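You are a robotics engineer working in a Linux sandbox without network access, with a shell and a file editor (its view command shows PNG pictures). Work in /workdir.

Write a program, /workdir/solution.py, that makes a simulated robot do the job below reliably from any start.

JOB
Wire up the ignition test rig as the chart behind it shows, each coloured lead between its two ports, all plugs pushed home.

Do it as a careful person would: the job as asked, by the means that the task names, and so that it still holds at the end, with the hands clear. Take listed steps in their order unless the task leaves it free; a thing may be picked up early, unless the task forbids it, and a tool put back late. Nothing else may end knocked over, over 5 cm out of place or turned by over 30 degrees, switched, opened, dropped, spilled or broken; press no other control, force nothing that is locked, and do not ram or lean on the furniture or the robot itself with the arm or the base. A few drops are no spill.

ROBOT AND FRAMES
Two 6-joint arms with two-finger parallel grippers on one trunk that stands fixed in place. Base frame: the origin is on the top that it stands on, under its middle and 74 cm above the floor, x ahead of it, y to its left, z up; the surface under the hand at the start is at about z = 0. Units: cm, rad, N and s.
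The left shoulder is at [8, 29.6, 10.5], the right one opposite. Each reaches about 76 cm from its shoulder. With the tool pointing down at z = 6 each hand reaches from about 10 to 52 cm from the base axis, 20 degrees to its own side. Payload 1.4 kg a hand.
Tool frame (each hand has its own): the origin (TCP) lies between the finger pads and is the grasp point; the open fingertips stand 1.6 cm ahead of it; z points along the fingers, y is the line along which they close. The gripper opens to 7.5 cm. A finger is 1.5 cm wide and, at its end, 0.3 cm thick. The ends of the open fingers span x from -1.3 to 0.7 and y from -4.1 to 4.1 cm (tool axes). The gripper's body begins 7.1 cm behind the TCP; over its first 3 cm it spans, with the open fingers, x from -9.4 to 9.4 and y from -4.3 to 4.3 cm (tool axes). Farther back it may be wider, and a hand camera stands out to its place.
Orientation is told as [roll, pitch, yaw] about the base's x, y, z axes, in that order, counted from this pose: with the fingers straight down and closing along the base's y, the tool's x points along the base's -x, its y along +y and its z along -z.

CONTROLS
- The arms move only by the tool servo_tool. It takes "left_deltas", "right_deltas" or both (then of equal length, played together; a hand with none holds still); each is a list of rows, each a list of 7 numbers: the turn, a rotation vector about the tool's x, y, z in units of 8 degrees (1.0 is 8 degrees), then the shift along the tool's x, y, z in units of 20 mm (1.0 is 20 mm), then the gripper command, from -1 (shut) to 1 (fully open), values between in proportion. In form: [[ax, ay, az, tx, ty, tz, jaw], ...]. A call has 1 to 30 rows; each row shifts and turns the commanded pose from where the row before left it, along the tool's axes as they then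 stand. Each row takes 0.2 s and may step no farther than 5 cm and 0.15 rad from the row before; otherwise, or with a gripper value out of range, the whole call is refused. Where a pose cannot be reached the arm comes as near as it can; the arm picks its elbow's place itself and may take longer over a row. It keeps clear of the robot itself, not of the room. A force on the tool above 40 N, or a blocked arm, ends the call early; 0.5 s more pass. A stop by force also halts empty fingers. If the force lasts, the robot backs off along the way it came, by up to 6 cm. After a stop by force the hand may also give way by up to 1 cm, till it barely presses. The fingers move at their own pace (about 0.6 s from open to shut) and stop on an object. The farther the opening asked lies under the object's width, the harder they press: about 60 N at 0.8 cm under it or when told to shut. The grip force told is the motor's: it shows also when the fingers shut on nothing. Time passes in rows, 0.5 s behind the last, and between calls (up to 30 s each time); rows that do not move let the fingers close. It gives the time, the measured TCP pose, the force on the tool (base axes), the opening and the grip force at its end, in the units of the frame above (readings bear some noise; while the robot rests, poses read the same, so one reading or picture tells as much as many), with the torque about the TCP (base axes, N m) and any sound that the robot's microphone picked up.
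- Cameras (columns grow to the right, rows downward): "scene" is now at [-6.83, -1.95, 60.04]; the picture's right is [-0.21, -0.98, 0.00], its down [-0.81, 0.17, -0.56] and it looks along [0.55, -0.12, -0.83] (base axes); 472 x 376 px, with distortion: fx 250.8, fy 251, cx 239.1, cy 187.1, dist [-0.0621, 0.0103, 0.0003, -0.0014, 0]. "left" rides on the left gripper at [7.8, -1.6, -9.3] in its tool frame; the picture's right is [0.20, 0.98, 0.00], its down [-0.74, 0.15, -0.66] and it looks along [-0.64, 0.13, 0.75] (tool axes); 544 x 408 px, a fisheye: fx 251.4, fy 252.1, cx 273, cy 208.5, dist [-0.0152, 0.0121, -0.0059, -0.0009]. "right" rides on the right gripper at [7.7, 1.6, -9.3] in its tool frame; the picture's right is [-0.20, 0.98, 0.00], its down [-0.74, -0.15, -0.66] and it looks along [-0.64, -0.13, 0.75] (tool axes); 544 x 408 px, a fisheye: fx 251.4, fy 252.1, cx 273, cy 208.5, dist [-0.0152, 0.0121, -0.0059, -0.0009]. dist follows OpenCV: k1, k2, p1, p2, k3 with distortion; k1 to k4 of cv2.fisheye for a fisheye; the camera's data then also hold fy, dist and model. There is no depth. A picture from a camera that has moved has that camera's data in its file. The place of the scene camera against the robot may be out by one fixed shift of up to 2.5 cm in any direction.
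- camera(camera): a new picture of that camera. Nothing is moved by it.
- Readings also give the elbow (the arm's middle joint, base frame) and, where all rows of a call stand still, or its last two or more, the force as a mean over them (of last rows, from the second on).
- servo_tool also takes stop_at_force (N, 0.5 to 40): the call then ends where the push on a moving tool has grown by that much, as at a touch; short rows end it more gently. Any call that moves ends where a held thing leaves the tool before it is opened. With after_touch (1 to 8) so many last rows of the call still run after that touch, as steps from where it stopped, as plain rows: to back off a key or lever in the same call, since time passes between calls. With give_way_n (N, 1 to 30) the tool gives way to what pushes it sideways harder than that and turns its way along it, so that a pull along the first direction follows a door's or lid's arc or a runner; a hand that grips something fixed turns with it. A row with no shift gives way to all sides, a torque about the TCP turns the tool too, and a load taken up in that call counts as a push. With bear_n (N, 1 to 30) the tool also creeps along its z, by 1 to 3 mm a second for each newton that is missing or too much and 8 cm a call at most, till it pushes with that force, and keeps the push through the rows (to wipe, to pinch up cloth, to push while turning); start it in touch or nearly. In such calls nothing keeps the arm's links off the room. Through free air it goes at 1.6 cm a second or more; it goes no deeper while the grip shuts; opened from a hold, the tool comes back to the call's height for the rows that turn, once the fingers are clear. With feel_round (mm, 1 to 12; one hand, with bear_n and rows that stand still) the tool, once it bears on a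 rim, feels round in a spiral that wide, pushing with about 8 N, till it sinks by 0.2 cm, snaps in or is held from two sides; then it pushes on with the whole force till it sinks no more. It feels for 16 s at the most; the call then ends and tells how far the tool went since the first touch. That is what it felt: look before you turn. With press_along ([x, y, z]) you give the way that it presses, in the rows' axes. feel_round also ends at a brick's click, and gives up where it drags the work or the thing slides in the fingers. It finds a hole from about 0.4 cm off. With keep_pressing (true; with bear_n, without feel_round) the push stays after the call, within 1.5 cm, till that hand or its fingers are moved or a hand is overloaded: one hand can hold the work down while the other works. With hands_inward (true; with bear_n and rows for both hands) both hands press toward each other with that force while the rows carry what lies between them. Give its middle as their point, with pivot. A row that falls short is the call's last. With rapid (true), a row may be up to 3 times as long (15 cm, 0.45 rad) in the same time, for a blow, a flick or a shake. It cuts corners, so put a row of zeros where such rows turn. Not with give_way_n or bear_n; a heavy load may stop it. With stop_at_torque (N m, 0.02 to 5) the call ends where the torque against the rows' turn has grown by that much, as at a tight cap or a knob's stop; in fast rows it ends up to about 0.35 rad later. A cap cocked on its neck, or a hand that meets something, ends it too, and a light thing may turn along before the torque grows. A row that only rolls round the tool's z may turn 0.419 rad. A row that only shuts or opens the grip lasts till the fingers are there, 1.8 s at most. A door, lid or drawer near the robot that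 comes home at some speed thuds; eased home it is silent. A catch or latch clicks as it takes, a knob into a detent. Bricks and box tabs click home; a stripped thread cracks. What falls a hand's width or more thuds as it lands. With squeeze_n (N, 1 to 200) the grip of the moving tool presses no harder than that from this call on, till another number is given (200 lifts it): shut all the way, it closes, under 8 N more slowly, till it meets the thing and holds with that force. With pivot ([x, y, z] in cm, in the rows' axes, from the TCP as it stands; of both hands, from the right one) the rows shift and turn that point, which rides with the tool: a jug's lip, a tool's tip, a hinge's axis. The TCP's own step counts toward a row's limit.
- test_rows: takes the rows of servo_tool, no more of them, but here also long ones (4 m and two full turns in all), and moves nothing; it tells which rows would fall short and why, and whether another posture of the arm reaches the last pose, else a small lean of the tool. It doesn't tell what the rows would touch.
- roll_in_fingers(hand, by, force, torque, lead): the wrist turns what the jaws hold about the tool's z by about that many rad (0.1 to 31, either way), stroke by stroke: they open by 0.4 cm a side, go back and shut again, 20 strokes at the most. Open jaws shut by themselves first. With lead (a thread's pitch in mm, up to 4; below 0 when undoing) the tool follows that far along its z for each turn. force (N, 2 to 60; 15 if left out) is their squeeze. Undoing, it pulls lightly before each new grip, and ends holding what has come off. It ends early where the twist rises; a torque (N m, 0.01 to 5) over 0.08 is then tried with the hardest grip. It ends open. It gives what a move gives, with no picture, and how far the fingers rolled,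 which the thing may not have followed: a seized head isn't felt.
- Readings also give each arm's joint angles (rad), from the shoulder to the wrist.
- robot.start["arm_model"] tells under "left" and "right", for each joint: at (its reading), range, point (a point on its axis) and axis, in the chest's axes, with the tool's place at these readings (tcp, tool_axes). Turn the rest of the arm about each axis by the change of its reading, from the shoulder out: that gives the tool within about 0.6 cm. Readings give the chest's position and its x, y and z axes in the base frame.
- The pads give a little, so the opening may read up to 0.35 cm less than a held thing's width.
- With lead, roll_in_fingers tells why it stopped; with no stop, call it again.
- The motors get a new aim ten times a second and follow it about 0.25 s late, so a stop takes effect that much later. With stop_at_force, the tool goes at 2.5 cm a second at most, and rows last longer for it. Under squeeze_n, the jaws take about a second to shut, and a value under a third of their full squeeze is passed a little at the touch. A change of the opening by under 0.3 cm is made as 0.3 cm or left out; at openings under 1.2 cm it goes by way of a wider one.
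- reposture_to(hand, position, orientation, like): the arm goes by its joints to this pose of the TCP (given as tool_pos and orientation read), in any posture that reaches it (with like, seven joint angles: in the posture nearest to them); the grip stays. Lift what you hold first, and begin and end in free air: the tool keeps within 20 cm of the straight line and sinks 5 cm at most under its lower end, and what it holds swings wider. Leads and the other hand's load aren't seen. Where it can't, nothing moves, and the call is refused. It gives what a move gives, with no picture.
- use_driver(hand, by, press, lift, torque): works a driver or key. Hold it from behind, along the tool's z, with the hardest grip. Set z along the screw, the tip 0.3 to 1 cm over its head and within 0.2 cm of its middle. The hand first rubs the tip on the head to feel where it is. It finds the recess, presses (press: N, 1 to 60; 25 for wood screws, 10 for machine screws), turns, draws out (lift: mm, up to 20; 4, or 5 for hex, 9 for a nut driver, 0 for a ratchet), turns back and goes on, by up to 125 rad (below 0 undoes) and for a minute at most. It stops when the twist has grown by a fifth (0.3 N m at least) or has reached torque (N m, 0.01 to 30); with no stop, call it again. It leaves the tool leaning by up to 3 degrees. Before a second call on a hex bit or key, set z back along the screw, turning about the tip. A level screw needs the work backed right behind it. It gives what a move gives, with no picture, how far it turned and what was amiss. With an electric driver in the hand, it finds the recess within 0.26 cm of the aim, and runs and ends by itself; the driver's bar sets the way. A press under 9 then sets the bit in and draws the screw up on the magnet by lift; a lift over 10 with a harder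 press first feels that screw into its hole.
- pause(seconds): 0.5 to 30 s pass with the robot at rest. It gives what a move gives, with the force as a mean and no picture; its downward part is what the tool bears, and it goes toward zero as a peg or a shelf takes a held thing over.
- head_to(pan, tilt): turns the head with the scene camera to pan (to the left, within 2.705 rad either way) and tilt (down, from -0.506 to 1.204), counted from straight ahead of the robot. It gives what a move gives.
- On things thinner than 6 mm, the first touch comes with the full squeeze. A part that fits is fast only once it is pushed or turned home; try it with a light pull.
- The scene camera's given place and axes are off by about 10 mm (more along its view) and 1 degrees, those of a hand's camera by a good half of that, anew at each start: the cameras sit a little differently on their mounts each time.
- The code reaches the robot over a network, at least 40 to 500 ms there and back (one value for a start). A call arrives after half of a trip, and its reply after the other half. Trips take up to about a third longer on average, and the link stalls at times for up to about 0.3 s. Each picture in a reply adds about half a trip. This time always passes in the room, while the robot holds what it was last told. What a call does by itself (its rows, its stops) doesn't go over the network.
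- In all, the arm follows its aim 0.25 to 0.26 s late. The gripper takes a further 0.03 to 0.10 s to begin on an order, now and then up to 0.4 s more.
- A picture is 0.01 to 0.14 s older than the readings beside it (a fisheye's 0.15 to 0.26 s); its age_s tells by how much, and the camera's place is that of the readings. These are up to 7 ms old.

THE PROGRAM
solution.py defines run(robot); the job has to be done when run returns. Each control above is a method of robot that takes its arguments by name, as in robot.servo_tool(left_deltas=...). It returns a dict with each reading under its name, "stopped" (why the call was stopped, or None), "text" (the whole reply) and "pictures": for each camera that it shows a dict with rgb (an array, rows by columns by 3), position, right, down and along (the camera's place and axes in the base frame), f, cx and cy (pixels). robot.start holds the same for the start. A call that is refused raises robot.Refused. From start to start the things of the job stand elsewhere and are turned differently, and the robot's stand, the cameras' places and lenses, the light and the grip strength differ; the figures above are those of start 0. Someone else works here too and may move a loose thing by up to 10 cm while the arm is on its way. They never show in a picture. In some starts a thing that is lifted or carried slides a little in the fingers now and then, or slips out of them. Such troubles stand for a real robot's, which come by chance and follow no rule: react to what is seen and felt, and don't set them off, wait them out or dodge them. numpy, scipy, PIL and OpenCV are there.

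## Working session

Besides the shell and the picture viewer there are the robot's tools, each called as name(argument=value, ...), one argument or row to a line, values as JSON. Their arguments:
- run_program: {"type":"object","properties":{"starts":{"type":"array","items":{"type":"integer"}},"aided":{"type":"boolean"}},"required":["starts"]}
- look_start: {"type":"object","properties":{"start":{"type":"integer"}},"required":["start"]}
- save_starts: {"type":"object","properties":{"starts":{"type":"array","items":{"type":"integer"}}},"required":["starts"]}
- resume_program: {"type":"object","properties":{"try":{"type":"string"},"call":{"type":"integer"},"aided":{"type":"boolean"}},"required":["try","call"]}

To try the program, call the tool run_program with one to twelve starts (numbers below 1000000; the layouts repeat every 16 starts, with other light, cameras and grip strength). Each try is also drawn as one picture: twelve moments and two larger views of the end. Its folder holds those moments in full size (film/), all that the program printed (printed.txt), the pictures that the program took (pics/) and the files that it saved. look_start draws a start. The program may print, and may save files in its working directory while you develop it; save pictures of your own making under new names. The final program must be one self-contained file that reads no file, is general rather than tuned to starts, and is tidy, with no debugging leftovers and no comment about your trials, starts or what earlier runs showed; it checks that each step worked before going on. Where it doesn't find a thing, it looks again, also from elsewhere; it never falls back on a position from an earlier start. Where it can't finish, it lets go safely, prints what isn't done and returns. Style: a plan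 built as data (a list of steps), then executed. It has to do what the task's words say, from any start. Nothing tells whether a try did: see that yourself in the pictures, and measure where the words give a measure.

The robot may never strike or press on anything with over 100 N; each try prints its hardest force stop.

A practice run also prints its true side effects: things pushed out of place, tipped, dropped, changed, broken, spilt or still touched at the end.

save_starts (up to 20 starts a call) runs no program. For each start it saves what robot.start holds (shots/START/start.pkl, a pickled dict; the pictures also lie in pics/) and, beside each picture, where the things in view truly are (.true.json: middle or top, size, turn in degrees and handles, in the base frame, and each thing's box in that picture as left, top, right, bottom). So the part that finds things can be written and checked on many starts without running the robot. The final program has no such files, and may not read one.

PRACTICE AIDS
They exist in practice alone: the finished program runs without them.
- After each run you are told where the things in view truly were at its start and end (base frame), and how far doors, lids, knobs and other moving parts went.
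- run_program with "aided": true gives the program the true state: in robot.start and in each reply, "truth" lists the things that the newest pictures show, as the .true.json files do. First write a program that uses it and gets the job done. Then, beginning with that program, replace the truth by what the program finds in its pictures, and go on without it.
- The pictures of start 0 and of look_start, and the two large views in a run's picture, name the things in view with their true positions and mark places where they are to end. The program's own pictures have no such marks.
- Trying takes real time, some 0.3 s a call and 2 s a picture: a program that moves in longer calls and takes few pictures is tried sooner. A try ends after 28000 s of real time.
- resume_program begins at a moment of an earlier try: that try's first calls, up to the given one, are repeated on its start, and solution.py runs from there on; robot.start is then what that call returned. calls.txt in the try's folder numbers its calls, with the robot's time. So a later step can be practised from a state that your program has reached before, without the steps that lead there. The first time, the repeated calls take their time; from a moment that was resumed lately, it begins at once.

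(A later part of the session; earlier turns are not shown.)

View /workdir/view/s1.png

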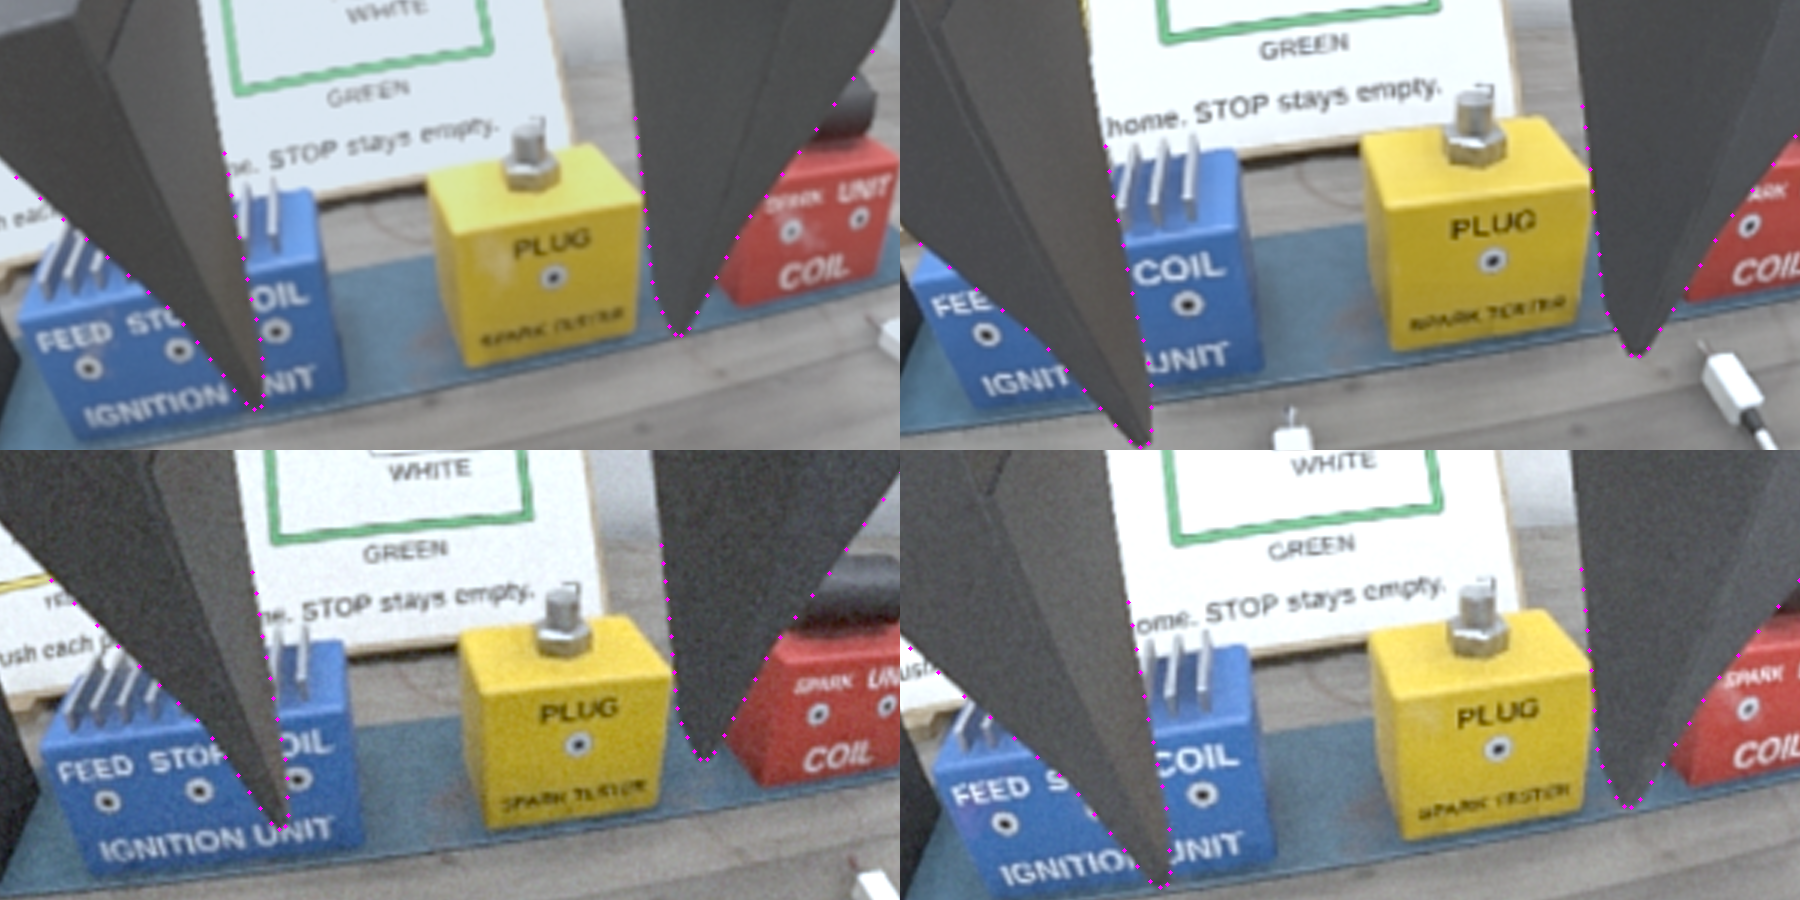

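```bash
cd /workdir; ls; ls dev src; wc -l src/*.py; cat src/a_head.py
```

```text
dev
pics
runs
shots
solution.py
src
start0
view
dev:
allplugs.py
ba.py
ba_003_start0.pkl
cam.py
cases.py
crop.py
data.py
e1.py
e2.py
e3.py
e4.py
e5.py
e6.py
e7.py
e8.py
e9.py
explib.py
mk.sh
sheet.py
sol.py
start0.py
t1.py
t2.py
t3.py
t4.py
t5.py
t6.py
t7.py
t8.py
t9.py
v1.py
v2.py
v3.py
v4.py
v5.py
v6.py

src:
a_head.py
b_view.py
c_plug.py
d_bear.py
  135 src/a_head.py
  192 src/b_view.py
  138 src/c_plug.py
   72 src/d_bear.py
  537 total
"""Wire up the ignition test rig with the right arm.

Lengths are in cm, angles in rad unless a name says degrees. A pose is a 4 x 4 matrix. Things are
placed in the rig frame: its origin is on the bench under the STOP port, x runs to the right along
the fronts of the modules, y into them and z up. A plug's frame has its origin in the middle of the
body and y along the pin.
"""
from collections import namedtuple

import cv2
import numpy as np
from scipy import ndimage, optimize
from scipy.spatial.transform import Rotation

# The chart: each lead with its two ports. STOP stays empty.
CHART = {
    "white": ("TESTER PLUG", "COIL SPARK"),
    "green": ("UNIT COIL", "COIL UNIT"),
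    "red": ("KEY BATT", "BATTERY PLUS"),
    "yellow": ("KEY OUT", "UNIT FEED"),
}

# The build of the rig, of a plug and of the fingers.
PORTS = {"KEY OUT": -31.0, "KEY BATT": -27.0, "BATTERY PLUS": -16.0, "UNIT FEED": -3.8,
         "UNIT STOP": 0.0, "UNIT COIL": 3.8, "TESTER PLUG": 14.5, "COIL SPARK": 25.5,
         "COIL UNIT": 29.5}
PORT_HEIGHT = 4.22
Module = namedtuple("Module", "colour middle width top highest")
MODULES = [Module("grey", -29.0, 8.2, 7.0, 11.0), Module("black", -16.0, 11.0, 9.2, 10.2),
           Module("blue", 0.0, 11.8, 7.0, 8.2), Module("yellow", 14.5, 7.4, 7.0, 10.5),
           Module("red", 27.5, 8.2, 7.0, 11.0)]
MODULE_DEPTH = 7.0
PLATE = 0.6  # the thickness of the plate under the modules
BODY = np.array([0.6, 1.3, 0.6])  # half sizes
BODY_ROUNDING = 0.15
PIN_LENGTH = 1.4

RIGHT, AHEAD, UP = np.eye(3)


class Trouble(Exception):
    """A step did not work."""


# ---------------------------------------------------------------- geometry

def pose(position=(0, 0, 0), turn=(0, 0, 0)):
    """The pose at a position, turned by a rotation vector."""
    result = np.eye(4)
    result[:3, :3] = cv2.Rodrigues(np.array(turn, float))[0]
    result[:3, 3] = position
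    return result


def inverse(frame):
    return np.linalg.inv(frame)


def place(frame, points):
    return np.asarray(points, float) @ frame[:3, :3].T + frame[:3, 3]


def turn_of(matrix):
    return Rotation.from_matrix(matrix[:3, :3]).as_rotvec()


def nudged(frame, change):
    """A pose shifted and turned about its own origin, along the axes that it is given in."""
    result = pose(frame[:3, 3] + change[:3], change[3:6])
    result[:3, :3] = result[:3, :3] @ frame[:3, :3]
    return result


def difference(frame, other):
    """The change that nudges the other pose onto the first."""
    return np.r_[frame[:3, 3] - other[:3, 3], turn_of(frame[:3, :3] @ other[:3, :3].T)]


def unit(vectors):
    return vectors / (np.linalg.norm(vectors, axis=-1, keepdims=True) + 1e-12)


def grid(*axes):
    """All combinations of the values of the axes, one to a row."""
    return np.stack(np.meshgrid(*map(np.atleast_1d, axes), indexing="ij"), -1).reshape(-1, len(axes))


def climb(score, start, spread, rounds=12, count=300):
    """The values near start that score best, by the cross-entropy method, and their score."""
    random = np.random.default_rng(0)
    mean, covariance = np.array(start, float), np.diag(np.square(spread))
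    for _ in range(rounds):
        trials = random.multivariate_normal(mean, covariance, count)
        best = trials[np.argsort(-score(trials))[:count // 8]]
        mean, covariance = best.mean(0), 0.75 * np.cov(best.T) + 0.25 * covariance
    return mean, float(score(mean[None])[0])


class Kinematics:
    """The right arm as its readings tell it, in the base frame."""

    JOINTS = [0, 1, 3, 4, 5, 6]

    def __init__(self, start):
        model, chest = start["arm_model"]["right"], np.array(start["chest position"])
        self.at, self.range, points, axes = (
            np.array(model[key], float)[self.JOINTS] for key in ("at", "range", "point", "axis"))
        self.points, self.axes = points + chest, unit(axes)
        self.tool = pose(model["tcp"] + chest, turn_of(np.array(model["tool_axes"]).T))

    def forward(self, angles):
        """The tool's pose and its Jacobian."""
        frame, points, axes = np.eye(4), [], []
        for point, axis, angle in zip(self.points, self.axes, angles - self.at):
            points.append(place(frame, point))
            axes.append(frame[:3, :3] @ axis)
            step = pose(turn=axis * angle)
            step[:3, 3] = point - step[:3, :3] @ point
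            frame = frame @ step
        tool = frame @ self.tool
        return tool, np.hstack([np.cross(axes, tool[:3, 3] - points), axes]).T

    def solve(self, goal):
        """The joint angles for a pose, and how far they are from the nearest end of a range."""
        angles, weight = self.at.copy(), np.repeat([1.0, 20.0], 3)
        for _ in range(40):
            tool, jacobian = self.forward(angles)
            error, jacobian = weight * difference(goal, tool), weight[:, None] * jacobian
            if np.linalg.norm(error) < 0.01:
                return angles, min(np.min(angles - self.range[:, 0]),
                                   np.min(self.range[:, 1] - angles))
            step = np.linalg.solve(jacobian.T @ jacobian + 0.5 * np.eye(6), jacobian.T @ error)
            angles += step * min(1, 0.5 / np.abs(step).max())
        return angles, -1.0
```

```bash
cd /workdir; cat src/b_view.py src/c_plug.py
```

```text
# ---------------------------------------------------------------- pictures

class View:
    """A picture with its lens. told is the camera's pose as read, in the base frame, and pose
    the best estimate of it in the rig frame."""

    def __init__(self, picture):
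        self.fisheye = picture["model"] == "fisheye"
        self.focal = np.array([picture["f"], picture["fy"]])
        self.centre = np.array([picture["cx"], picture["cy"]])
        self.dist = np.array(picture["dist"])
        axes = np.array([picture["right"], picture["down"], picture["along"]]).T
        self.told = pose(picture["position"], turn_of(axes))
        self.pose = self.told
        rgb = picture["rgb"].astype(np.float32)
        plain = rgb[(np.ptp(rgb, axis=2) < 0.3 * rgb.max(2)) & (rgb.min(2) > 50)]
        self.rgb = rgb / (np.median(plain, axis=0) if len(plain) else np.float32(128))
        self.layers = {}

    def lens(self, local):
        """The pixels of points in the camera's frame."""
        k, across = self.dist, np.hypot(local[..., 0], local[..., 1]) + 1e-9
        if self.fisheye:
            angle = np.arctan2(across, local[..., 2])
            square = np.minimum(angle, 1.3) ** 2
            radius = angle * (1 + square * (k[0] + square * (k[1] + square * (k[2] + square * k[3]))))
        else:
            radius = across / np.maximum(local[..., 2], across / 2)
            radius = radius * (1 + radius ** 2 * (k[0] + radius ** 2 * k[1]))
        return local[..., :2] * (radius / across)[..., None] * self.focal + self.centre

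    def pixels(self, points, camera=None):
        camera = self.pose if camera is None else camera
        return self.lens((points - camera[:3, 3]) @ camera[:3, :3])

    def shows(self, points, margin=0):
        """Whether points lie within the picture."""
        pixels, size = self.pixels(points), np.array(self.rgb.shape[1::-1])
        inside = np.all((pixels > margin) & (pixels < size - 1 - margin), -1)
        reach = size[0] / 2 - 6 - margin if self.fisheye else np.inf
        return inside & (np.linalg.norm(pixels - size / 2, axis=-1) < reach)

    def layer(self, colour):
        """How strongly each pixel has a colour, in units of the picture's usual brightness."""
        if colour not in self.layers:
            red, green, blue = np.moveaxis(self.rgb, 2, 0)
            self.layers[colour] = {
                "red": lambda: red - np.maximum(green, blue) - 0.5 * np.abs(green - blue),
                "yellow": lambda: np.minimum(red, green) - blue - 0.5 * np.abs(red - green),
                "green": lambda: green - np.maximum(red, blue),
                "blue": lambda: blue - 0.7 * red - 0.3 * green,
                "white": lambda: self.rgb.min(2),
                "bright": lambda: self.rgb.max(2),
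            }[colour]()
        return self.layers[colour]


def sample(image, pixels, outside=0.0):
    """An image's values at pixels that need not be whole."""
    return ndimage.map_coordinates(image, [pixels[..., 1], pixels[..., 0]], order=1, cval=outside)


def peak(values):
    """The index of the highest value along the last axis, refined by a parabola."""
    index = np.clip(values.argmax(-1), 1, values.shape[-1] - 2)[..., None]
    low, mid, high = (np.take_along_axis(values, index + i, -1)[..., 0] for i in (-1, 0, 1))
    return index[..., 0] + np.clip((high - low) / np.maximum(4 * mid - 2 * (low + high), 1e-9), -1, 1)


def outline(half, rounding, eyes, count):
    """Where a rounded box ends as seen from each of some eyes, in the box's frame: count points
    on each edge, their outward normals and weights, which are zero for edges that don't bound it."""
    corners, along = [], []
    for axis in range(3):
        spans = [[-1.0, 1.0]] * 3
        spans[axis] = (np.arange(count) + 0.5) * 2 / count - 1
        corners.append(grid(*spans))
        along.append(np.tile(np.eye(3)[axis], (4 * count, 1)))
    corners, along = np.vstack(corners), np.vstack(along)
    inner, sides = corners * (half - rounding), np.sign(corners) * (1 - along)
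    sight = unit(eyes[:, None] - inner)
    facing = sight * sides
    bounding = (facing.max(-1) > 0) & (facing.min(-1) < 0)
    normals = np.cross(along, sight)
    weights = bounding * np.linalg.norm(normals, axis=-1) * (along @ half)
    normals = unit(normals) * np.sign(np.sum(normals * sides, -1, keepdims=True))
    return inner + rounding * normals, normals, weights / weights.sum(1, keepdims=True)


def looked_up(view, image, cameras, points):
    """An image's values at points, for many poses of the camera among these points."""
    return sample(image, view.lens((points - cameras[:, None, :3, 3]) @ cameras[:, :3, :3]))


def rig_likeness(view):
    """A function that tells, for many poses of the camera, how well the rig's colours match."""
    bright = view.layer("bright")
    maps = {colour: np.clip(4 * view.layer(colour) / (bright + 0.2) - 0.5, 0, 1)
            for colour in ("red", "yellow", "blue")}
    maps["paper"] = np.clip(4 * view.layer("white") - 5, 0, 1)
    maps = {colour: cv2.GaussianBlur(image, (0, 0), 2) for colour, image in maps.items()}
    bench = grid(np.linspace(-32, 32, 12), [-3.0, -6.0], 0)

    def likeness(cameras):
        total = -2 * looked_up(view, maps["paper"], cameras, bench).mean(1)
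        for module in MODULES[2:]:
            half = np.array([module.width, MODULE_DEPTH, module.top - PLATE]) / 2
            middle = np.array([module.middle, half[1], PLATE + half[2]])
            points, normals, weights = outline(half, 0.2, cameras[:, :3, 3] - middle, 3)
            for offset, gain in ((-2.0, 0.5), (-0.7, 0.5), (0.7, -0.5)):
                values = looked_up(view, maps[module.colour], cameras, middle + points + offset * normals)
                total += gain * np.sum(weights * values, 1)
        return total
    return likeness


def poses(values):
    """Many poses from rows of a position and a rotation vector."""
    result = np.tile(np.eye(4), (len(values), 1, 1))
    result[:, :3, :3] = Rotation.from_rotvec(values[:, 3:6]).as_matrix()
    result[:, :3, 3] = values[:, :3]
    return result


def spot_rig(view):
    """The rig's rough pose in the base frame from its colours alone, or None."""
    likeness = rig_likeness(view)

    def score(values):
        full = np.zeros((len(values), 6))
        full[:, [0, 1, 5]] = values
        return likeness(inverse(poses(full)) @ view.told)

    trials = grid(np.arange(10, 70, 3.0), np.arange(-50, 50, 3.0), np.radians(np.arange(-180, 0, 9) + 45))
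    starts = trials[np.argsort(-score(trials))[:5]]
    best, value = max((climb(score, start, [2, 2, 0.1], 8, 120) for start in starts),
                      key=lambda found: found[1])
    return (pose([*best[:2], 0], [0, 0, best[2]]), value) if value > 0.5 else (None, value)


def match_colours(view):
    """The camera's pose in the rig frame, from the rig's colours and a rough view.pose."""
    likeness, spread = rig_likeness(view), np.array([2.5, 2.5, 1.0, 0.05, 0.05, 0.07])

    def score(values):
        cameras = poses(values)
        cameras[:, :3, :3] = cameras[:, :3, :3] @ view.pose[:3, :3]
        cameras[:, :3, 3] += view.pose[:3, 3]
        return likeness(cameras) - 0.01 * np.sum(np.square(values / spread), 1)

    return nudged(view.pose, climb(score, np.zeros(6), spread, 20, 400)[0])


FACE_STEP = 0.05
Mark = namedtuple("Mark", "point pattern")


def face_patch(view, point, half_width, half_height):
    """The modules' fronts around a point as seen from straight ahead, with rows running up."""
    x, z = (FACE_STEP * np.arange(-half, half + 1) for half in (half_width, half_height))
    points = point + grid(z, x, 0)[:, [1, 2, 0]].reshape(len(z), len(x), 3)
    return sample(view.layer("white"), view.pixels(points)).astype(np.float32)


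def port_point(port):
    return np.array([PORTS[port], 0, PORT_HEIGHT])


def ring_mark(port):
    """A port as a mark: a bright ring around a dark hole."""
    radius = np.hypot(*np.mgrid[-13:14, -13:14]) * FACE_STEP
    front = 0.7 if port.startswith("KEY") else 0.15
    pattern = np.select([radius < 0.24, radius < 0.54], [0.0, 1.0], front).astype(np.float32)
    return Mark(port_point(port), cv2.GaussianBlur(pattern, (0, 0), 2))


def find_mark(view, mark, reach):
    """The pixel of a mark within reach of where it is expected, or None."""
    sight = mark.point - view.pose[:3, 3]
    if sight[1] < 0.45 * np.linalg.norm(sight) or sight @ sight > 60 * sight[1]:
        return None
    margin = int(reach / FACE_STEP)
    half_height, half_width = np.array(mark.pattern.shape) // 2
    patch = face_patch(view, mark.point, half_width + margin, half_height + margin)
    scores = cv2.matchTemplate(patch, mark.pattern, cv2.TM_CCOEFF_NORMED)
    row, column = np.unravel_index(scores.argmax(), scores.shape)
    if not 0.75 < scores[row, column] <= 1 or min(row, column) == 0 or max(row, column) == 2 * margin:
        return None
    shift = np.array([peak(scores[row]) - margin, 0, peak(scores[:, column]) - margin])
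    return view.pixels(mark.point + FACE_STEP * shift)


def edge_near(image, pixels, normals, reach):
    """How far along each normal the image falls most steeply, and how steeply."""
    steps = np.arange(-reach - 1, reach + 1.1, 0.5)
    profiles = sample(image, pixels[:, None] + steps[:, None] * normals[:, None], np.nan)
    falls = np.nan_to_num(profiles[:, :-4] - profiles[:, 4:])
    return 0.5 * peak(falls) - reach, np.maximum(falls.max(1), 0)


def fit_edges(shapes, spread, reaches=(3, 2, 2)):
    """The small change that lays outlines on their edges. Each shape is an image and a function of
    the change that gives the outline's pixels, pixels just outside of them and weights."""
    change = np.zeros(len(spread))
    for reach in reaches:
        edges = []
        for image, shape in shapes:
            pixels, outside, weights = shape(change)
            normals = unit(outside - pixels)
            offsets, falls = edge_near(image, pixels, normals, reach)
            usual = np.quantile(falls[weights > 0], 0.6) + 1e-6
            trust = np.sqrt(weights / weights.max()) * np.minimum(falls / usual, 1)
            edges.append((pixels + offsets[:, None] * normals, normals * trust[:, None]))

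        def errors(values):
            gaps = np.concatenate([np.sum((shape(values)[0] - found) * normals, 1) / 0.6
                                   for (_, shape), (found, normals) in zip(shapes, edges)])
            return np.r_[np.sign(gaps) * np.sqrt(np.log1p(gaps ** 2)), values / spread]

        change = optimize.least_squares(errors, change, x_scale=spread, max_nfev=10).x
    return change


def plug_layer(view, colour):
    """An image that is high on things of a lead's colour, and a mask of them."""
    if colour != "white":
        return view.layer(colour), view.layer(colour) > 0.2 * view.layer("bright") + 0.03
    white = view.layer("white")
    small = cv2.resize(white, None, fx=1 / 8, fy=1 / 8, interpolation=cv2.INTER_AREA)
    small = ndimage.median_filter(np.where(small < 0.5, 1, small), 9)
    bench = cv2.resize(small, white.shape[::-1]) + 0.05
    return np.maximum(white / bench - 0.8, 0), white > np.maximum(1.2 * bench, 0.8 * view.layer("bright"))


def top_outline(count):
    """The edges of a plug's top face, in the form of an outline seen from above."""
    points, normals, weights = outline(BODY, BODY_ROUNDING, np.array([[0, 0, 100.0]]), count)
    return points + BODY_ROUNDING * (0.7 * UP - 0.3 * normals), normals, weights


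def refine_plug(view, image, plug, spread, with_top=False):
    """A plug's pose with its outline laid on the image's edges; spread is in its own axes."""
    parts = [outline(BODY, BODY_ROUNDING, place(inverse(plug), [view.pose[:3, 3]]), 8)]
    parts += [top_outline(8)] * with_top
    points, normals, weights = (np.concatenate(part, 1)[0] for part in zip(*parts))
    points, normals, weights = points[weights > 0], normals[weights > 0], weights[weights > 0]

    def shape(change):
        moved = plug @ pose(change[:3], change[3:])
        return (view.pixels(place(moved, points)), view.pixels(place(moved, points + 0.1 * normals)),
                weights)

    change = fit_edges([(image, shape)], np.array(spread))
    return plug @ pose(change[:3], change[3:])


def plug_likeness(view, mask, plugs, margin):
    """For many poses of a plug, how well a blurred mask fills its top and ends at its outline."""
    cameras = inverse(plugs) @ view.pose
    points, normals, weights = top_outline(4)
    inside = looked_up(view, mask, cameras, points - (margin - 0.15) * normals) @ weights[0]
    points, normals, weights = outline(BODY, BODY_ROUNDING, cameras[:, :3, 3], 4)
    return inside - np.sum(weights * looked_up(view, mask, cameras, points + margin * normals), 1)


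def lying(values):
    """The poses of plugs on the bench, from rows of x, y and the turn from pointing at the rig."""
    full = np.zeros((len(values), 6))
    full[:, [0, 1, 5]], full[:, 2] = values, BODY[2]
    return poses(full)


def tail_likeness(view, image, plug):
    """How much the plug's rear end looks like one: the black sleeve, then the lead."""
    def values(layer, *axes):
        return sample(layer, view.pixels(place(plug, grid(*axes))))

    bright = view.layer("bright")
    bench = np.median(values(bright, [-1.2, 1.2], [-1.7, -2.3], -0.6)) + 0.02
    dark = 1 - values(bright, [-0.15, 0.15], [-1.7, -2.0], 0.1).mean() / bench
    floor = np.median(values(image, [-1.5, 1.5], [-2, 0, 2], -0.6))
    body = values(image, 0, [-0.6, 0, 0.6], 0.6).mean() - floor
    lead = values(image, [-0.2, 0, 0.2], [-2.7, -3.0], 0).reshape(3, 2).max(0).mean() - floor
    return max(dark, -0.5) + np.clip(1.7 * lead / max(body, 0.05), 0, 1)


Sighting = namedtuple("Sighting", "pose likeness pixel_size")


def spot_plugs(view, colour):
    """The plugs of a colour that lie on the bench before the rig."""
    image, mask = plug_layer(view, colour)
    x, y = np.arange(-55, 55, 0.25), np.arange(-40, -0.9, 0.25)
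    points = grid(x, y, BODY[2]).reshape(len(x), len(y), 3)
    distances = np.linalg.norm(points - view.pose[:3, 3], axis=2)
    pixel_sizes = distances / view.focal[0]
    depth = cv2.distanceTransform(mask.astype(np.uint8), cv2.DIST_L2, 5)
    in_view = view.shows(points, 8) & (view.pose[2, 3] > 0.22 * distances)
    thickness = sample(depth, view.pixels(points)) * pixel_sizes * in_view
    blobs, count = ndimage.label(thickness > 0.33 + 0.2 * pixel_sizes)
    thickest = ndimage.maximum(thickness, blobs, np.arange(count + 1))
    thickness = cv2.GaussianBlur(thickness, (0, 0), 1.5) * (blobs > 0) * (thickest[blobs] < 1.5)
    mask = cv2.GaussianBlur(mask.astype(np.float32), (0, 0), 0.7)
    found = []
    for _ in range(16):
        cell = np.unravel_index(thickness.argmax(), thickness.shape)
        if thickness[cell] <= 0:
            break
        thickness[np.linalg.norm(points - points[cell], axis=2) < 2.2] = 0

        def score(values, margin=0.15 + 0.7 * pixel_sizes[cell]):
            return plug_likeness(view, mask, lying(values), margin)

        around = np.array([-0.8, -0.4, 0, 0.4, 0.8])
        trials = grid(points[cell][0] + around, points[cell][1] + around, np.arange(12) * np.pi / 12)
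        scores = score(trials)
        if scores.max() < 0.45:
            continue
        best, likeness = climb(score, trials[scores.argmax()], [0.25, 0.25, 0.15], 5, 64)
        plug = refine_plug(view, image, lying(best[None])[0], [1, 1, 0.001, 0.001, 0.001, 0.3],
                           colour == "white")
        ways = [plug, plug @ pose(turn=(0, 0, np.pi))]
        tails = [tail_likeness(view, image, way) for way in ways]
        plug = ways[int(np.argmax(tails))]
        if view.shows(place(plug, grid([-0.6, 0.6], [-3, 2], 0))).all() and all(
                np.linalg.norm(place(plug - other[0].pose, -1.8 * AHEAD)) > 1 for other in found):
            found.append((Sighting(plug, likeness, pixel_sizes[cell]),max(tails),min(tails)))
    return found
```

```bash
cd /workdir; cat src/d_bear.py; cat dev/explib.py; cat dev/v2.py; cat dev/v6.py; cat dev/data.py; cat dev/mk.sh
```

```text
class Bearings:
    """Where the right hand truly is in the rig frame, learnt from what its camera sees of the rig.

    The values are the rig's place and turn in the base frame, the errors of the six joint readings
    and the camera's error against the tool as read."""

    SPREAD = np.r_[5, 5, 0.2, np.radians([0.5, 0.7, 0.7, 1.5, 1.5, 2]), [0.7] * 3, np.radians([3] * 3)]
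    PLAY = np.r_[[0.12] * 3, np.radians([0.3] * 3)]  # of the camera, from one picture to the next
    BLUR = 0.3  # px

    def __init__(self, arm, rig, mount):
        self.arm, self.told_mount, self.mount = arm, mount, mount
        self.prior = np.r_[rig[:2, 3], turn_of(rig)[2], np.zeros(12)]
        self.values = self.prior.copy()
        self.marks = [ring_mark(port) for port in PORTS]
        self.records = []

    def rig(self, values=None):
        x, y, turn = (self.values if values is None else values)[:3]
        return pose((x, y, 0), (0, 0, turn))

    def camera(self, told, jacobian, values):
        """The camera's pose in the rig frame for a pose of the tool as read."""
        tool = nudged(told, jacobian @ values[3:9])
        return inverse(self.rig(values)) @ tool @ pose(values[9:12], values[12:15]) @ self.told_mount

    def jacobian(self, told):
        return self.arm.forward(self.arm.solve(told)[0])[1]

    def expect(self, view):
        """Give a picture of the hand's camera the pose that the readings suggest."""
        told = view.told @ inverse(self.told_mount)
        view.pose = self.camera(told, self.jacobian(told), self.values)

    def fix(self, view, reach=0.8, looseness=1.0):
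        """Correct a picture's pose by the marks that it shows, and give those that agree."""
        seen = [(mark.point, find_mark(view, mark, reach)) for mark in self.marks]
        seen = [(point, pixel) for point, pixel in seen if pixel is not None]
        while seen:
            points, pixels = map(np.array, zip(*seen))

            def errors(change):
                gaps = view.pixels(points, nudged(view.pose, change)) - pixels
                return np.r_[gaps.ravel() / self.BLUR, change / self.PLAY / looseness]

            result = optimize.least_squares(errors, np.zeros(6), x_scale=self.PLAY, loss="soft_l1", f_scale=2)
            misfits = np.linalg.norm(result.fun[:-6].reshape(-1, 2), axis=1) * self.BLUR
            if misfits.max() < 1.2:
                view.pose = nudged(view.pose, result.x)
                break
            del seen[misfits.argmax()]
        return seen

    def learn(self, view, seen):
        """Add the marks seen in a picture to what is known, and fit the values anew."""
        points, pixels = map(np.array, zip(*seen))
        sway = np.array([(view.pixels(points, nudged(view.pose, change)) - view.pixels(points)).ravel()
                         for change in np.diag(self.PLAY)])
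        scatter = np.linalg.cholesky(sway.T @ sway + self.BLUR ** 2 * np.eye(pixels.size))
        told = view.told @ inverse(self.told_mount)
        self.records.append((view, told, self.jacobian(told), points, pixels, inverse(scatter)))

        def errors(values):
            gaps = [weights @ (view.pixels(points, self.camera(told, jacobian, values)) - pixels).ravel()
                    for view, told, jacobian, points, pixels, weights in self.records]
            return np.concatenate(gaps + [(values - self.prior) / self.SPREAD])

        result = optimize.least_squares(errors, self.values, x_scale=self.SPREAD)
        self.values = result.x
        return result

import pickle, time, numpy as np, cv2
from scipy.spatial.transform import Rotation as Rot
R0=np.diag([-1.,1,-1])
def rpy2R(o): return Rot.from_euler('xyz',o).as_matrix()@R0
def R2rpy(R): return Rot.from_matrix(R@R0).as_euler('xyz')
class Log:
    def __init__(s,robot):
        s.r=robot; s.log=[('start',{},robot.start)]; s.last=robot.start; s.start=robot.start; s.Refused=robot.Refused
    def __getattr__(s,name):
        def f(**kw):
            rep=getattr(s.r,name)(**kw); s.log.append((name,kw,rep))
            if 'right_tool_pos' in rep: s.last=rep
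            return rep
        return f
    def save(s):
        pickle.dump(s.log,open('log.pkl','wb'))
def pose(rep,h='right'): return np.array(rep[h+'_tool_pos'],float),rpy2R(rep[h+'_orientation'])
def rows_between(p0,Ra,p1,Rb,jaw,step=2.0,turn=0.12,n=None):
    rv=Rot.from_matrix(Ra.T@Rb).as_rotvec()
    n=n or max(1,int(np.ceil(max(np.linalg.norm(p1-p0)/step,np.linalg.norm(rv)/turn))))
    rows=[];R=Ra
    for i in range(n):
        d=R.T@(p1-p0)/n
        rows.append([*map(float,rv/n/np.radians(8)),*map(float,d/2),float(jaw)])
        R=R@Rot.from_rotvec(rv/n).as_matrix()
    return rows
def show(tag,rep,h='right'):
    print(tag,rep.get('clock'),rep[h+'_tool_pos'],rep[h+'_orientation'],'F',rep[h+'_wrist_force'],'op',rep[h+'_opening'],rep[h+'_grip_force'],rep['stopped'],list(rep.get('pictures',{}) or {}))
class Kin:
    def __init__(s,start,hand='right'):
        m=start['arm_model'][hand]; k=[0,1,3,4,5,6]
        s.at=np.array(m['at'])[k]; s.rng=np.array(m['range'])[k]; s.pt=np.array(m['point'])[k]+start['chest position']
        s.ax=np.array(m['axis'])[k]; s.ax/=np.linalg.norm(s.ax,axis=1)[:,None]
        s.tcp=np.array(m['tcp'])+start['chest position']; s.R=Rot.from_matrix(np.array(m['tool_axes']).T).as_matrix()
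    def fk(s,q):
        R=np.eye(3);t=np.zeros(3);A=[];P=[]
        for i in range(6):
            A.append(R@s.ax[i]);P.append(R@s.pt[i]+t)
            Ri=cv2.Rodrigues(s.ax[i]*(q[i]-s.at[i]))[0]
            t=R@(s.pt[i]-Ri@s.pt[i])+t;R=R@Ri
        p=R@s.tcp+t
        A=np.array(A);J=np.vstack([np.cross(A,p-np.array(P)).T,A.T])
        return p,R@s.R,J
    def ik(s,p,R,q=None):
        q=s.at.copy() if q is None else np.array(q,float)
        for _ in range(60):
            pp,RR,J=s.fk(q)
            e=np.r_[p-pp,20*cv2.Rodrigues(R@RR.T)[0].ravel()]
            if np.linalg.norm(e)<1e-3: break
            J=J*np.array([1,1,1,20,20,20])[:,None]
            dq=np.linalg.solve(J.T@J+0.5*np.eye(6),J.T@e)
            q=q+dq*min(1,0.4/np.abs(dq).max())
        return q,np.linalg.norm(e),min((q-s.rng[:,0]).min(),(s.rng[:,1]-q).min())
def q6(rep,h='right'): return np.array(rep[h+'_joint angles'])[[0,1,3,4,5,6]]
U=np.array([1,-1,0])/2**.5; N=np.array([1,1,0])/2**.5; Z=np.array([0,0,1.])
def sdz(s,d,z): return U*s+N*d+Z*z
def tosdz(p): return np.array([U@p,N@p,p[2]])
def ori(tilt,yaw=45,roll=0): return rpy2R(np.radians([roll,-tilt,yaw]))
class Arm:
    def __init__(s,r):
        s.r=r; s.K=Kin(r.start) if 'arm_model' in r.start else None; s.p,s.R=pose(r.last); s.jaw=1
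    def go(s,p1,R1=None,jaw=None,step=3,hold=0,n=None,tag='',**kw):
        p1=np.array(p1,float); R1=s.R if R1 is None else R1
        if jaw is not None: s.jaw=jaw
        rows=rows_between(s.p,s.R,p1,R1,s.jaw,step=step,n=n)+[[0,0,0,0,0,0,s.jaw]]*hold
        rep=s.r.servo_tool(right_deltas=rows,**kw)
        p0=s.p
        s.p,s.R=p1,R1
        pm,Rm=pose(rep)
        if "row's line" in rep['text']:
            e=(p1-p0)/np.linalg.norm(p1-p0); s.p=p0+e*((pm-p0)@e)
        extra={k:v for k,v in rep.items() if not (k.startswith(('left_','right_','chest','head','right joints')) or k.startswith('stopped in') or k in('text','pictures','clock','truth')) and v is not None}
        print(f"{tag} t={rep['clock']} cmd",tosdz(p1).round(2),'err',tosdz(pm-p1).round(2),np.degrees(tosdz(Rot.from_matrix(Rm@R1.T).as_rotvec())).round(1),'F',tosdz(np.array(rep['right_wrist_force'])).round(1),'op',rep['right_opening'],rep['right_grip_force'],extra)
        if 'commanded pose is now' in rep['text'] or 'out of reach' in rep['text']: s.p,s.R=pm,Rm
        return rep
def plugs(rep,col):
    return [t for t in rep['truth'] if t['name']==col+' plug']
def near(rep,col,p):
    P=plugs(rep,col)
    return min(P,key=lambda t:np.linalg.norm(np.array(t['centre'])-p)) if P else None
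def look(r,a,col):
    rep=r.camera(camera='right'); t=near(rep,col,a.p)
    if t: print('    plug',len(r.log)-1,tosdz(np.array(t['centre'])).round(2),t['yaw']+90,t['tilt'],t['foot_top_z'])
    return t

COMP=1/np.array([150,150,150,14,16,16.])
def loaded(K,p,R,F,q0):
    q,_,_=K.ik(p,R,q0); p_,R_,J=K.fk(q)
    return K.fk(q+COMP*(J[:3].T@F)/100)[:2]
def rel(r,p0,R):
    pm,Rm=pose(r.last); print('       at',tosdz(pm-p0).round(2),np.degrees(tosdz(Rot.from_matrix(Rm@R.T).as_rotvec())).round(1),'meanF',tosdz(np.array(r.last.get('right_mean force',[0,0,0]))).round(1),'M',tosdz(np.array(r.last['right_torque'])).round(2))
def path(a,poses,tag='',**kw):
    rows=[]
    for p,R in poses:
        rows+=rows_between(a.p,a.R,p,R,a.jaw,step=3); a.p,a.R=p,R
    rep=a.r.servo_tool(right_deltas=rows,**kw)
    print(tag,rep['clock'],rep['stopped'],[ (k,v) for k,v in rep.items() if 'sound' in k or 'hear' in k or 'reach' in k])
    if rep['stopped']: a.p,a.R=pose(rep)
    return rep
def ori2(t,y,ro=0): return Rot.from_euler('z',y,degrees=True).as_matrix()@Rot.from_euler('x',ro,degrees=True).as_matrix()@ori(t,0)
from sol import *; from data import *; import time,sys
def toolpose(rep):
    T=np.eye(4); T[:3,:3]=Rotation.from_euler('xyz',rep['right_orientation']).as_matrix()@np.diag([-1.,1,-1]); T[:3,3]=rep['right_tool_pos']; return T
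def calib(L):
    st=L[0][2]; v=View(st['pictures']['scene']); rig,val=spot_rig(v)
    B=Bearings(Kinematics(st),rig,inverse(toolpose(st))@View(st['pictures']['right']).told)
    V=[View(s[1]) for s in shots(L)]; cnt=[]
    for k,v in enumerate(V[1:]+V[:1]):
        B.expect(v); p0=v.pose
        if k==0: v.pose=match_colours(v)
        seen=B.fix(v,1.8 if k<3 else 1.0,8 if k<3 else 3); 
        seen=B.fix(v,0.6,3); cnt.append(len(seen))
        if seen: res=B.learn(v,seen)
    return B,V,cnt,res
if __name__=='__main__':
  np.set_printoptions(suppress=True,linewidth=200)
  out={}
  for run in RUNS:
    L=load(run); t=time.time(); B,V,cnt,res=calib(L)
    x=B.values
    print(run[4:],cnt,'chi %.2f'%np.sqrt(np.mean(res.fun**2)),x[:2].round(1),np.degrees(x[2]).round(1),np.degrees(x[3:9]).round(1),x[9:12].round(2),np.degrees(x[12:]).round(1),round(time.time()-t,1))
  C=np.linalg.inv(res.jac.T@res.jac); sd=np.sqrt(np.diag(C)); print(sd[:2].round(2),np.degrees(sd[2:9]).round(2),sd[9:12].round(2),np.degrees(sd[12:]).round(2))
from v3 import *
import cam
L=load(RUNS[0]); st=L[0][2]; mount=inverse(toolpose(st))@View(st['pictures']['right']).told
print(mount.round(3))
c=cam.Cam(st['pictures']['right']); c.p=mount[:3,3].copy(); c.R=mount[:3,:3]
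px=lambda x,y:np.array([543-(80+(x+.5)/2.6-.5),407-(30+(y+.5)/2.6-.5)])
tips=[px(304,534),px(666,471)]; T=np.array([[0.5,3.745,1.6],[0.5,-3.745,1.6]])
x=optimize.least_squares(lambda x:(c.moved(np.r_[x,0,0,0]).proj(T)-tips).ravel(),np.zeros(3)); print(x.x,x.fun); c=c.moved(np.r_[x.x,0,0,0])
def onplane(p,n,d):
    r=c.ray(p); return c.p+r*(d-n@c.p)/(n@r)
Y=np.array([0,1.,0]); n=np.array([1,0,0.35]); d=0.5+0.35*1.6
F=np.array([[onplane(px(256,200),Y,3.745),onplane(px(304,500),Y,3.745),T[0],onplane(px(295,531),n,d),onplane(px(235,465),n,d),onplane(px(70,305),n,d)],
 [onplane(px(620,200),Y,-3.745),onplane(px(644,438),Y,-3.745),T[1],onplane(px(673,467),n,d),onplane(px(738,352),n,d),onplane(px(830,215),n,d)]])
print(F.round(2))
def edge_pts(F):
    P=[];Nn=[]
    for k in range(2):
        for i,m in enumerate((10,3,2,6,8)):
            t=((np.arange(m)+.5)/m)[:,None]; a,b=F[k,i],F[k,i+1]
            P.append(a+t*(b-a)); Nn.append(np.tile(unit(np.cross(b-a,mount[:3,3]-a))*(1 if k==0 else -1),(m,1)))
    return np.vstack(P),np.vstack(Nn)
P,Nn=edge_pts(F); 
if Nn[0,1]>0: sgn=-1
else: sgn=1
DATA=[]
for run in RUNS:
    L=load(run); V=[View(s[1]) for s in shots(L) if s[2]['right_opening']>7.4]
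    ims=[-np.log(v.layer('bright')+0.15) for v in V]; v=V[0]
    mean=cv2.GaussianBlur(np.mean(ims,0),(0,0),1.0)
    def score(x):
        cams=np.tile(mount,(len(x),1,1)); cams[:,:3,3]+=x
        return np.mean(np.clip(looked_up(v,mean,cams,P-.2*sgn*Nn)-looked_up(v,mean,cams,P+.2*sgn*Nn),-.2,.5),1)
    g=np.arange(-1.5,1.6,.25); tr=grid(g,g,g); x,val=climb(score,tr[score(tr).argmax()],[.15]*3,6,100)
    DATA.append([V,ims,np.r_[x,0,0,0]]); print(run,x.round(2),round(val,2))
F0=F.copy()
for it in range(4):
    P,Nn=edge_pts(F); obs=[]
    for V,ims,x in DATA:
        m=nudged(mount,x); v=V[0]; p=v.pixels(P,m); nn=unit(v.pixels(P+.1*sgn*Nn,m)-p); o=[]
        for im in ims:
            off,fall=edge_near(im,p,nn,4 if it==0 else 2); o.append((p+off[:,None]*nn,nn*np.minimum(fall/0.4,1)[:,None]))
        obs.append(o)
    sig=np.full((2,6,3),.7); sig[:,:3,1]=.03; sig[:,2]=.01
    def res(z):
        Fz=z[:36].reshape(2,6,3); P,_=edge_pts(Fz); X=z[36:].reshape(-1,6); out=[]
        for (V,_,_),x,o in zip(DATA,X,obs):
            p=V[0].pixels(P,nudged(mount,x))
            for f,n_ in o: g=np.sum((p-f)*n_,1)/0.6; out.append(np.sign(g)*np.sqrt(np.log1p(g*g)))
        return np.concatenate(out+[((Fz-F0)/sig).ravel(),(X/[.5,.5,.5,.008,.008,.008]).ravel()])
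    r=optimize.least_squares(res,np.r_[F.ravel(),np.ravel([d[2] for d in DATA])],max_nfev=12)
    F=r.x[:36].reshape(2,6,3); X=r.x[36:].reshape(-1,6)
    for d,x in zip(DATA,X): d[2]=x
    print(it,np.median(np.abs(r.fun))*0.6)
print(repr(F.round(2)),sgn); print(X[:,:3].mean(0).round(2),X[:,:3].std(0).round(2),np.degrees(X[:,3:]).mean(0).round(2),np.degrees(X[:,3:]).std(0).round(2))
pickle.dump((F,X),open('/tmp/fing.pkl','wb'))
ims=[]
for k in (0,2,4,11):
    V,_,x=DATA[k]; v=V[1]; im=cv2.resize((np.clip(v.rgb/2,0,1)**.7*255).astype(np.uint8),None,fx=3,fy=3,interpolation=cv2.INTER_CUBIC)
    for p in v.pixels(edge_pts(F)[0],nudged(mount,x)): cv2.circle(im,tuple(np.round(p*3+1).astype(int)),2,(255,0,255),-1)
    ims.append(im[::-1,::-1][300:750,330:1230])
sheet(ims,2,'s1.png')
import pickle,glob,numpy as np,cv2
from sheet import sheet
RUNS=[f'010_start{i}' for i in range(8)]+[f'011_start{i}' for i in range(8,16)]
def load(run): return pickle.load(open(f'/workdir/runs/{run}/log.pkl','rb'))
def shots(L,cam='right'):
    out=[];last=L[0][2]
    for i,(n,kw,rep) in enumerate(L):
        if 'right_tool_pos' in rep: last=rep
        if cam in (rep.get('pictures') or {}): out.append((i,rep['pictures'][cam],last,rep.get('truth')))
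    return out
def plugs(L):
    P={}
    for n,kw,rep in L:
        for t in rep.get('truth') or []:
            if t['name'].endswith('plug'): P[(t['name'],tuple(np.round(t['centre'],1)))]=t
    return list(P.values())
#!/bin/bash
cd /workdir/src; cat [a-z]_*.py > /workdir/dev/sol.py
```

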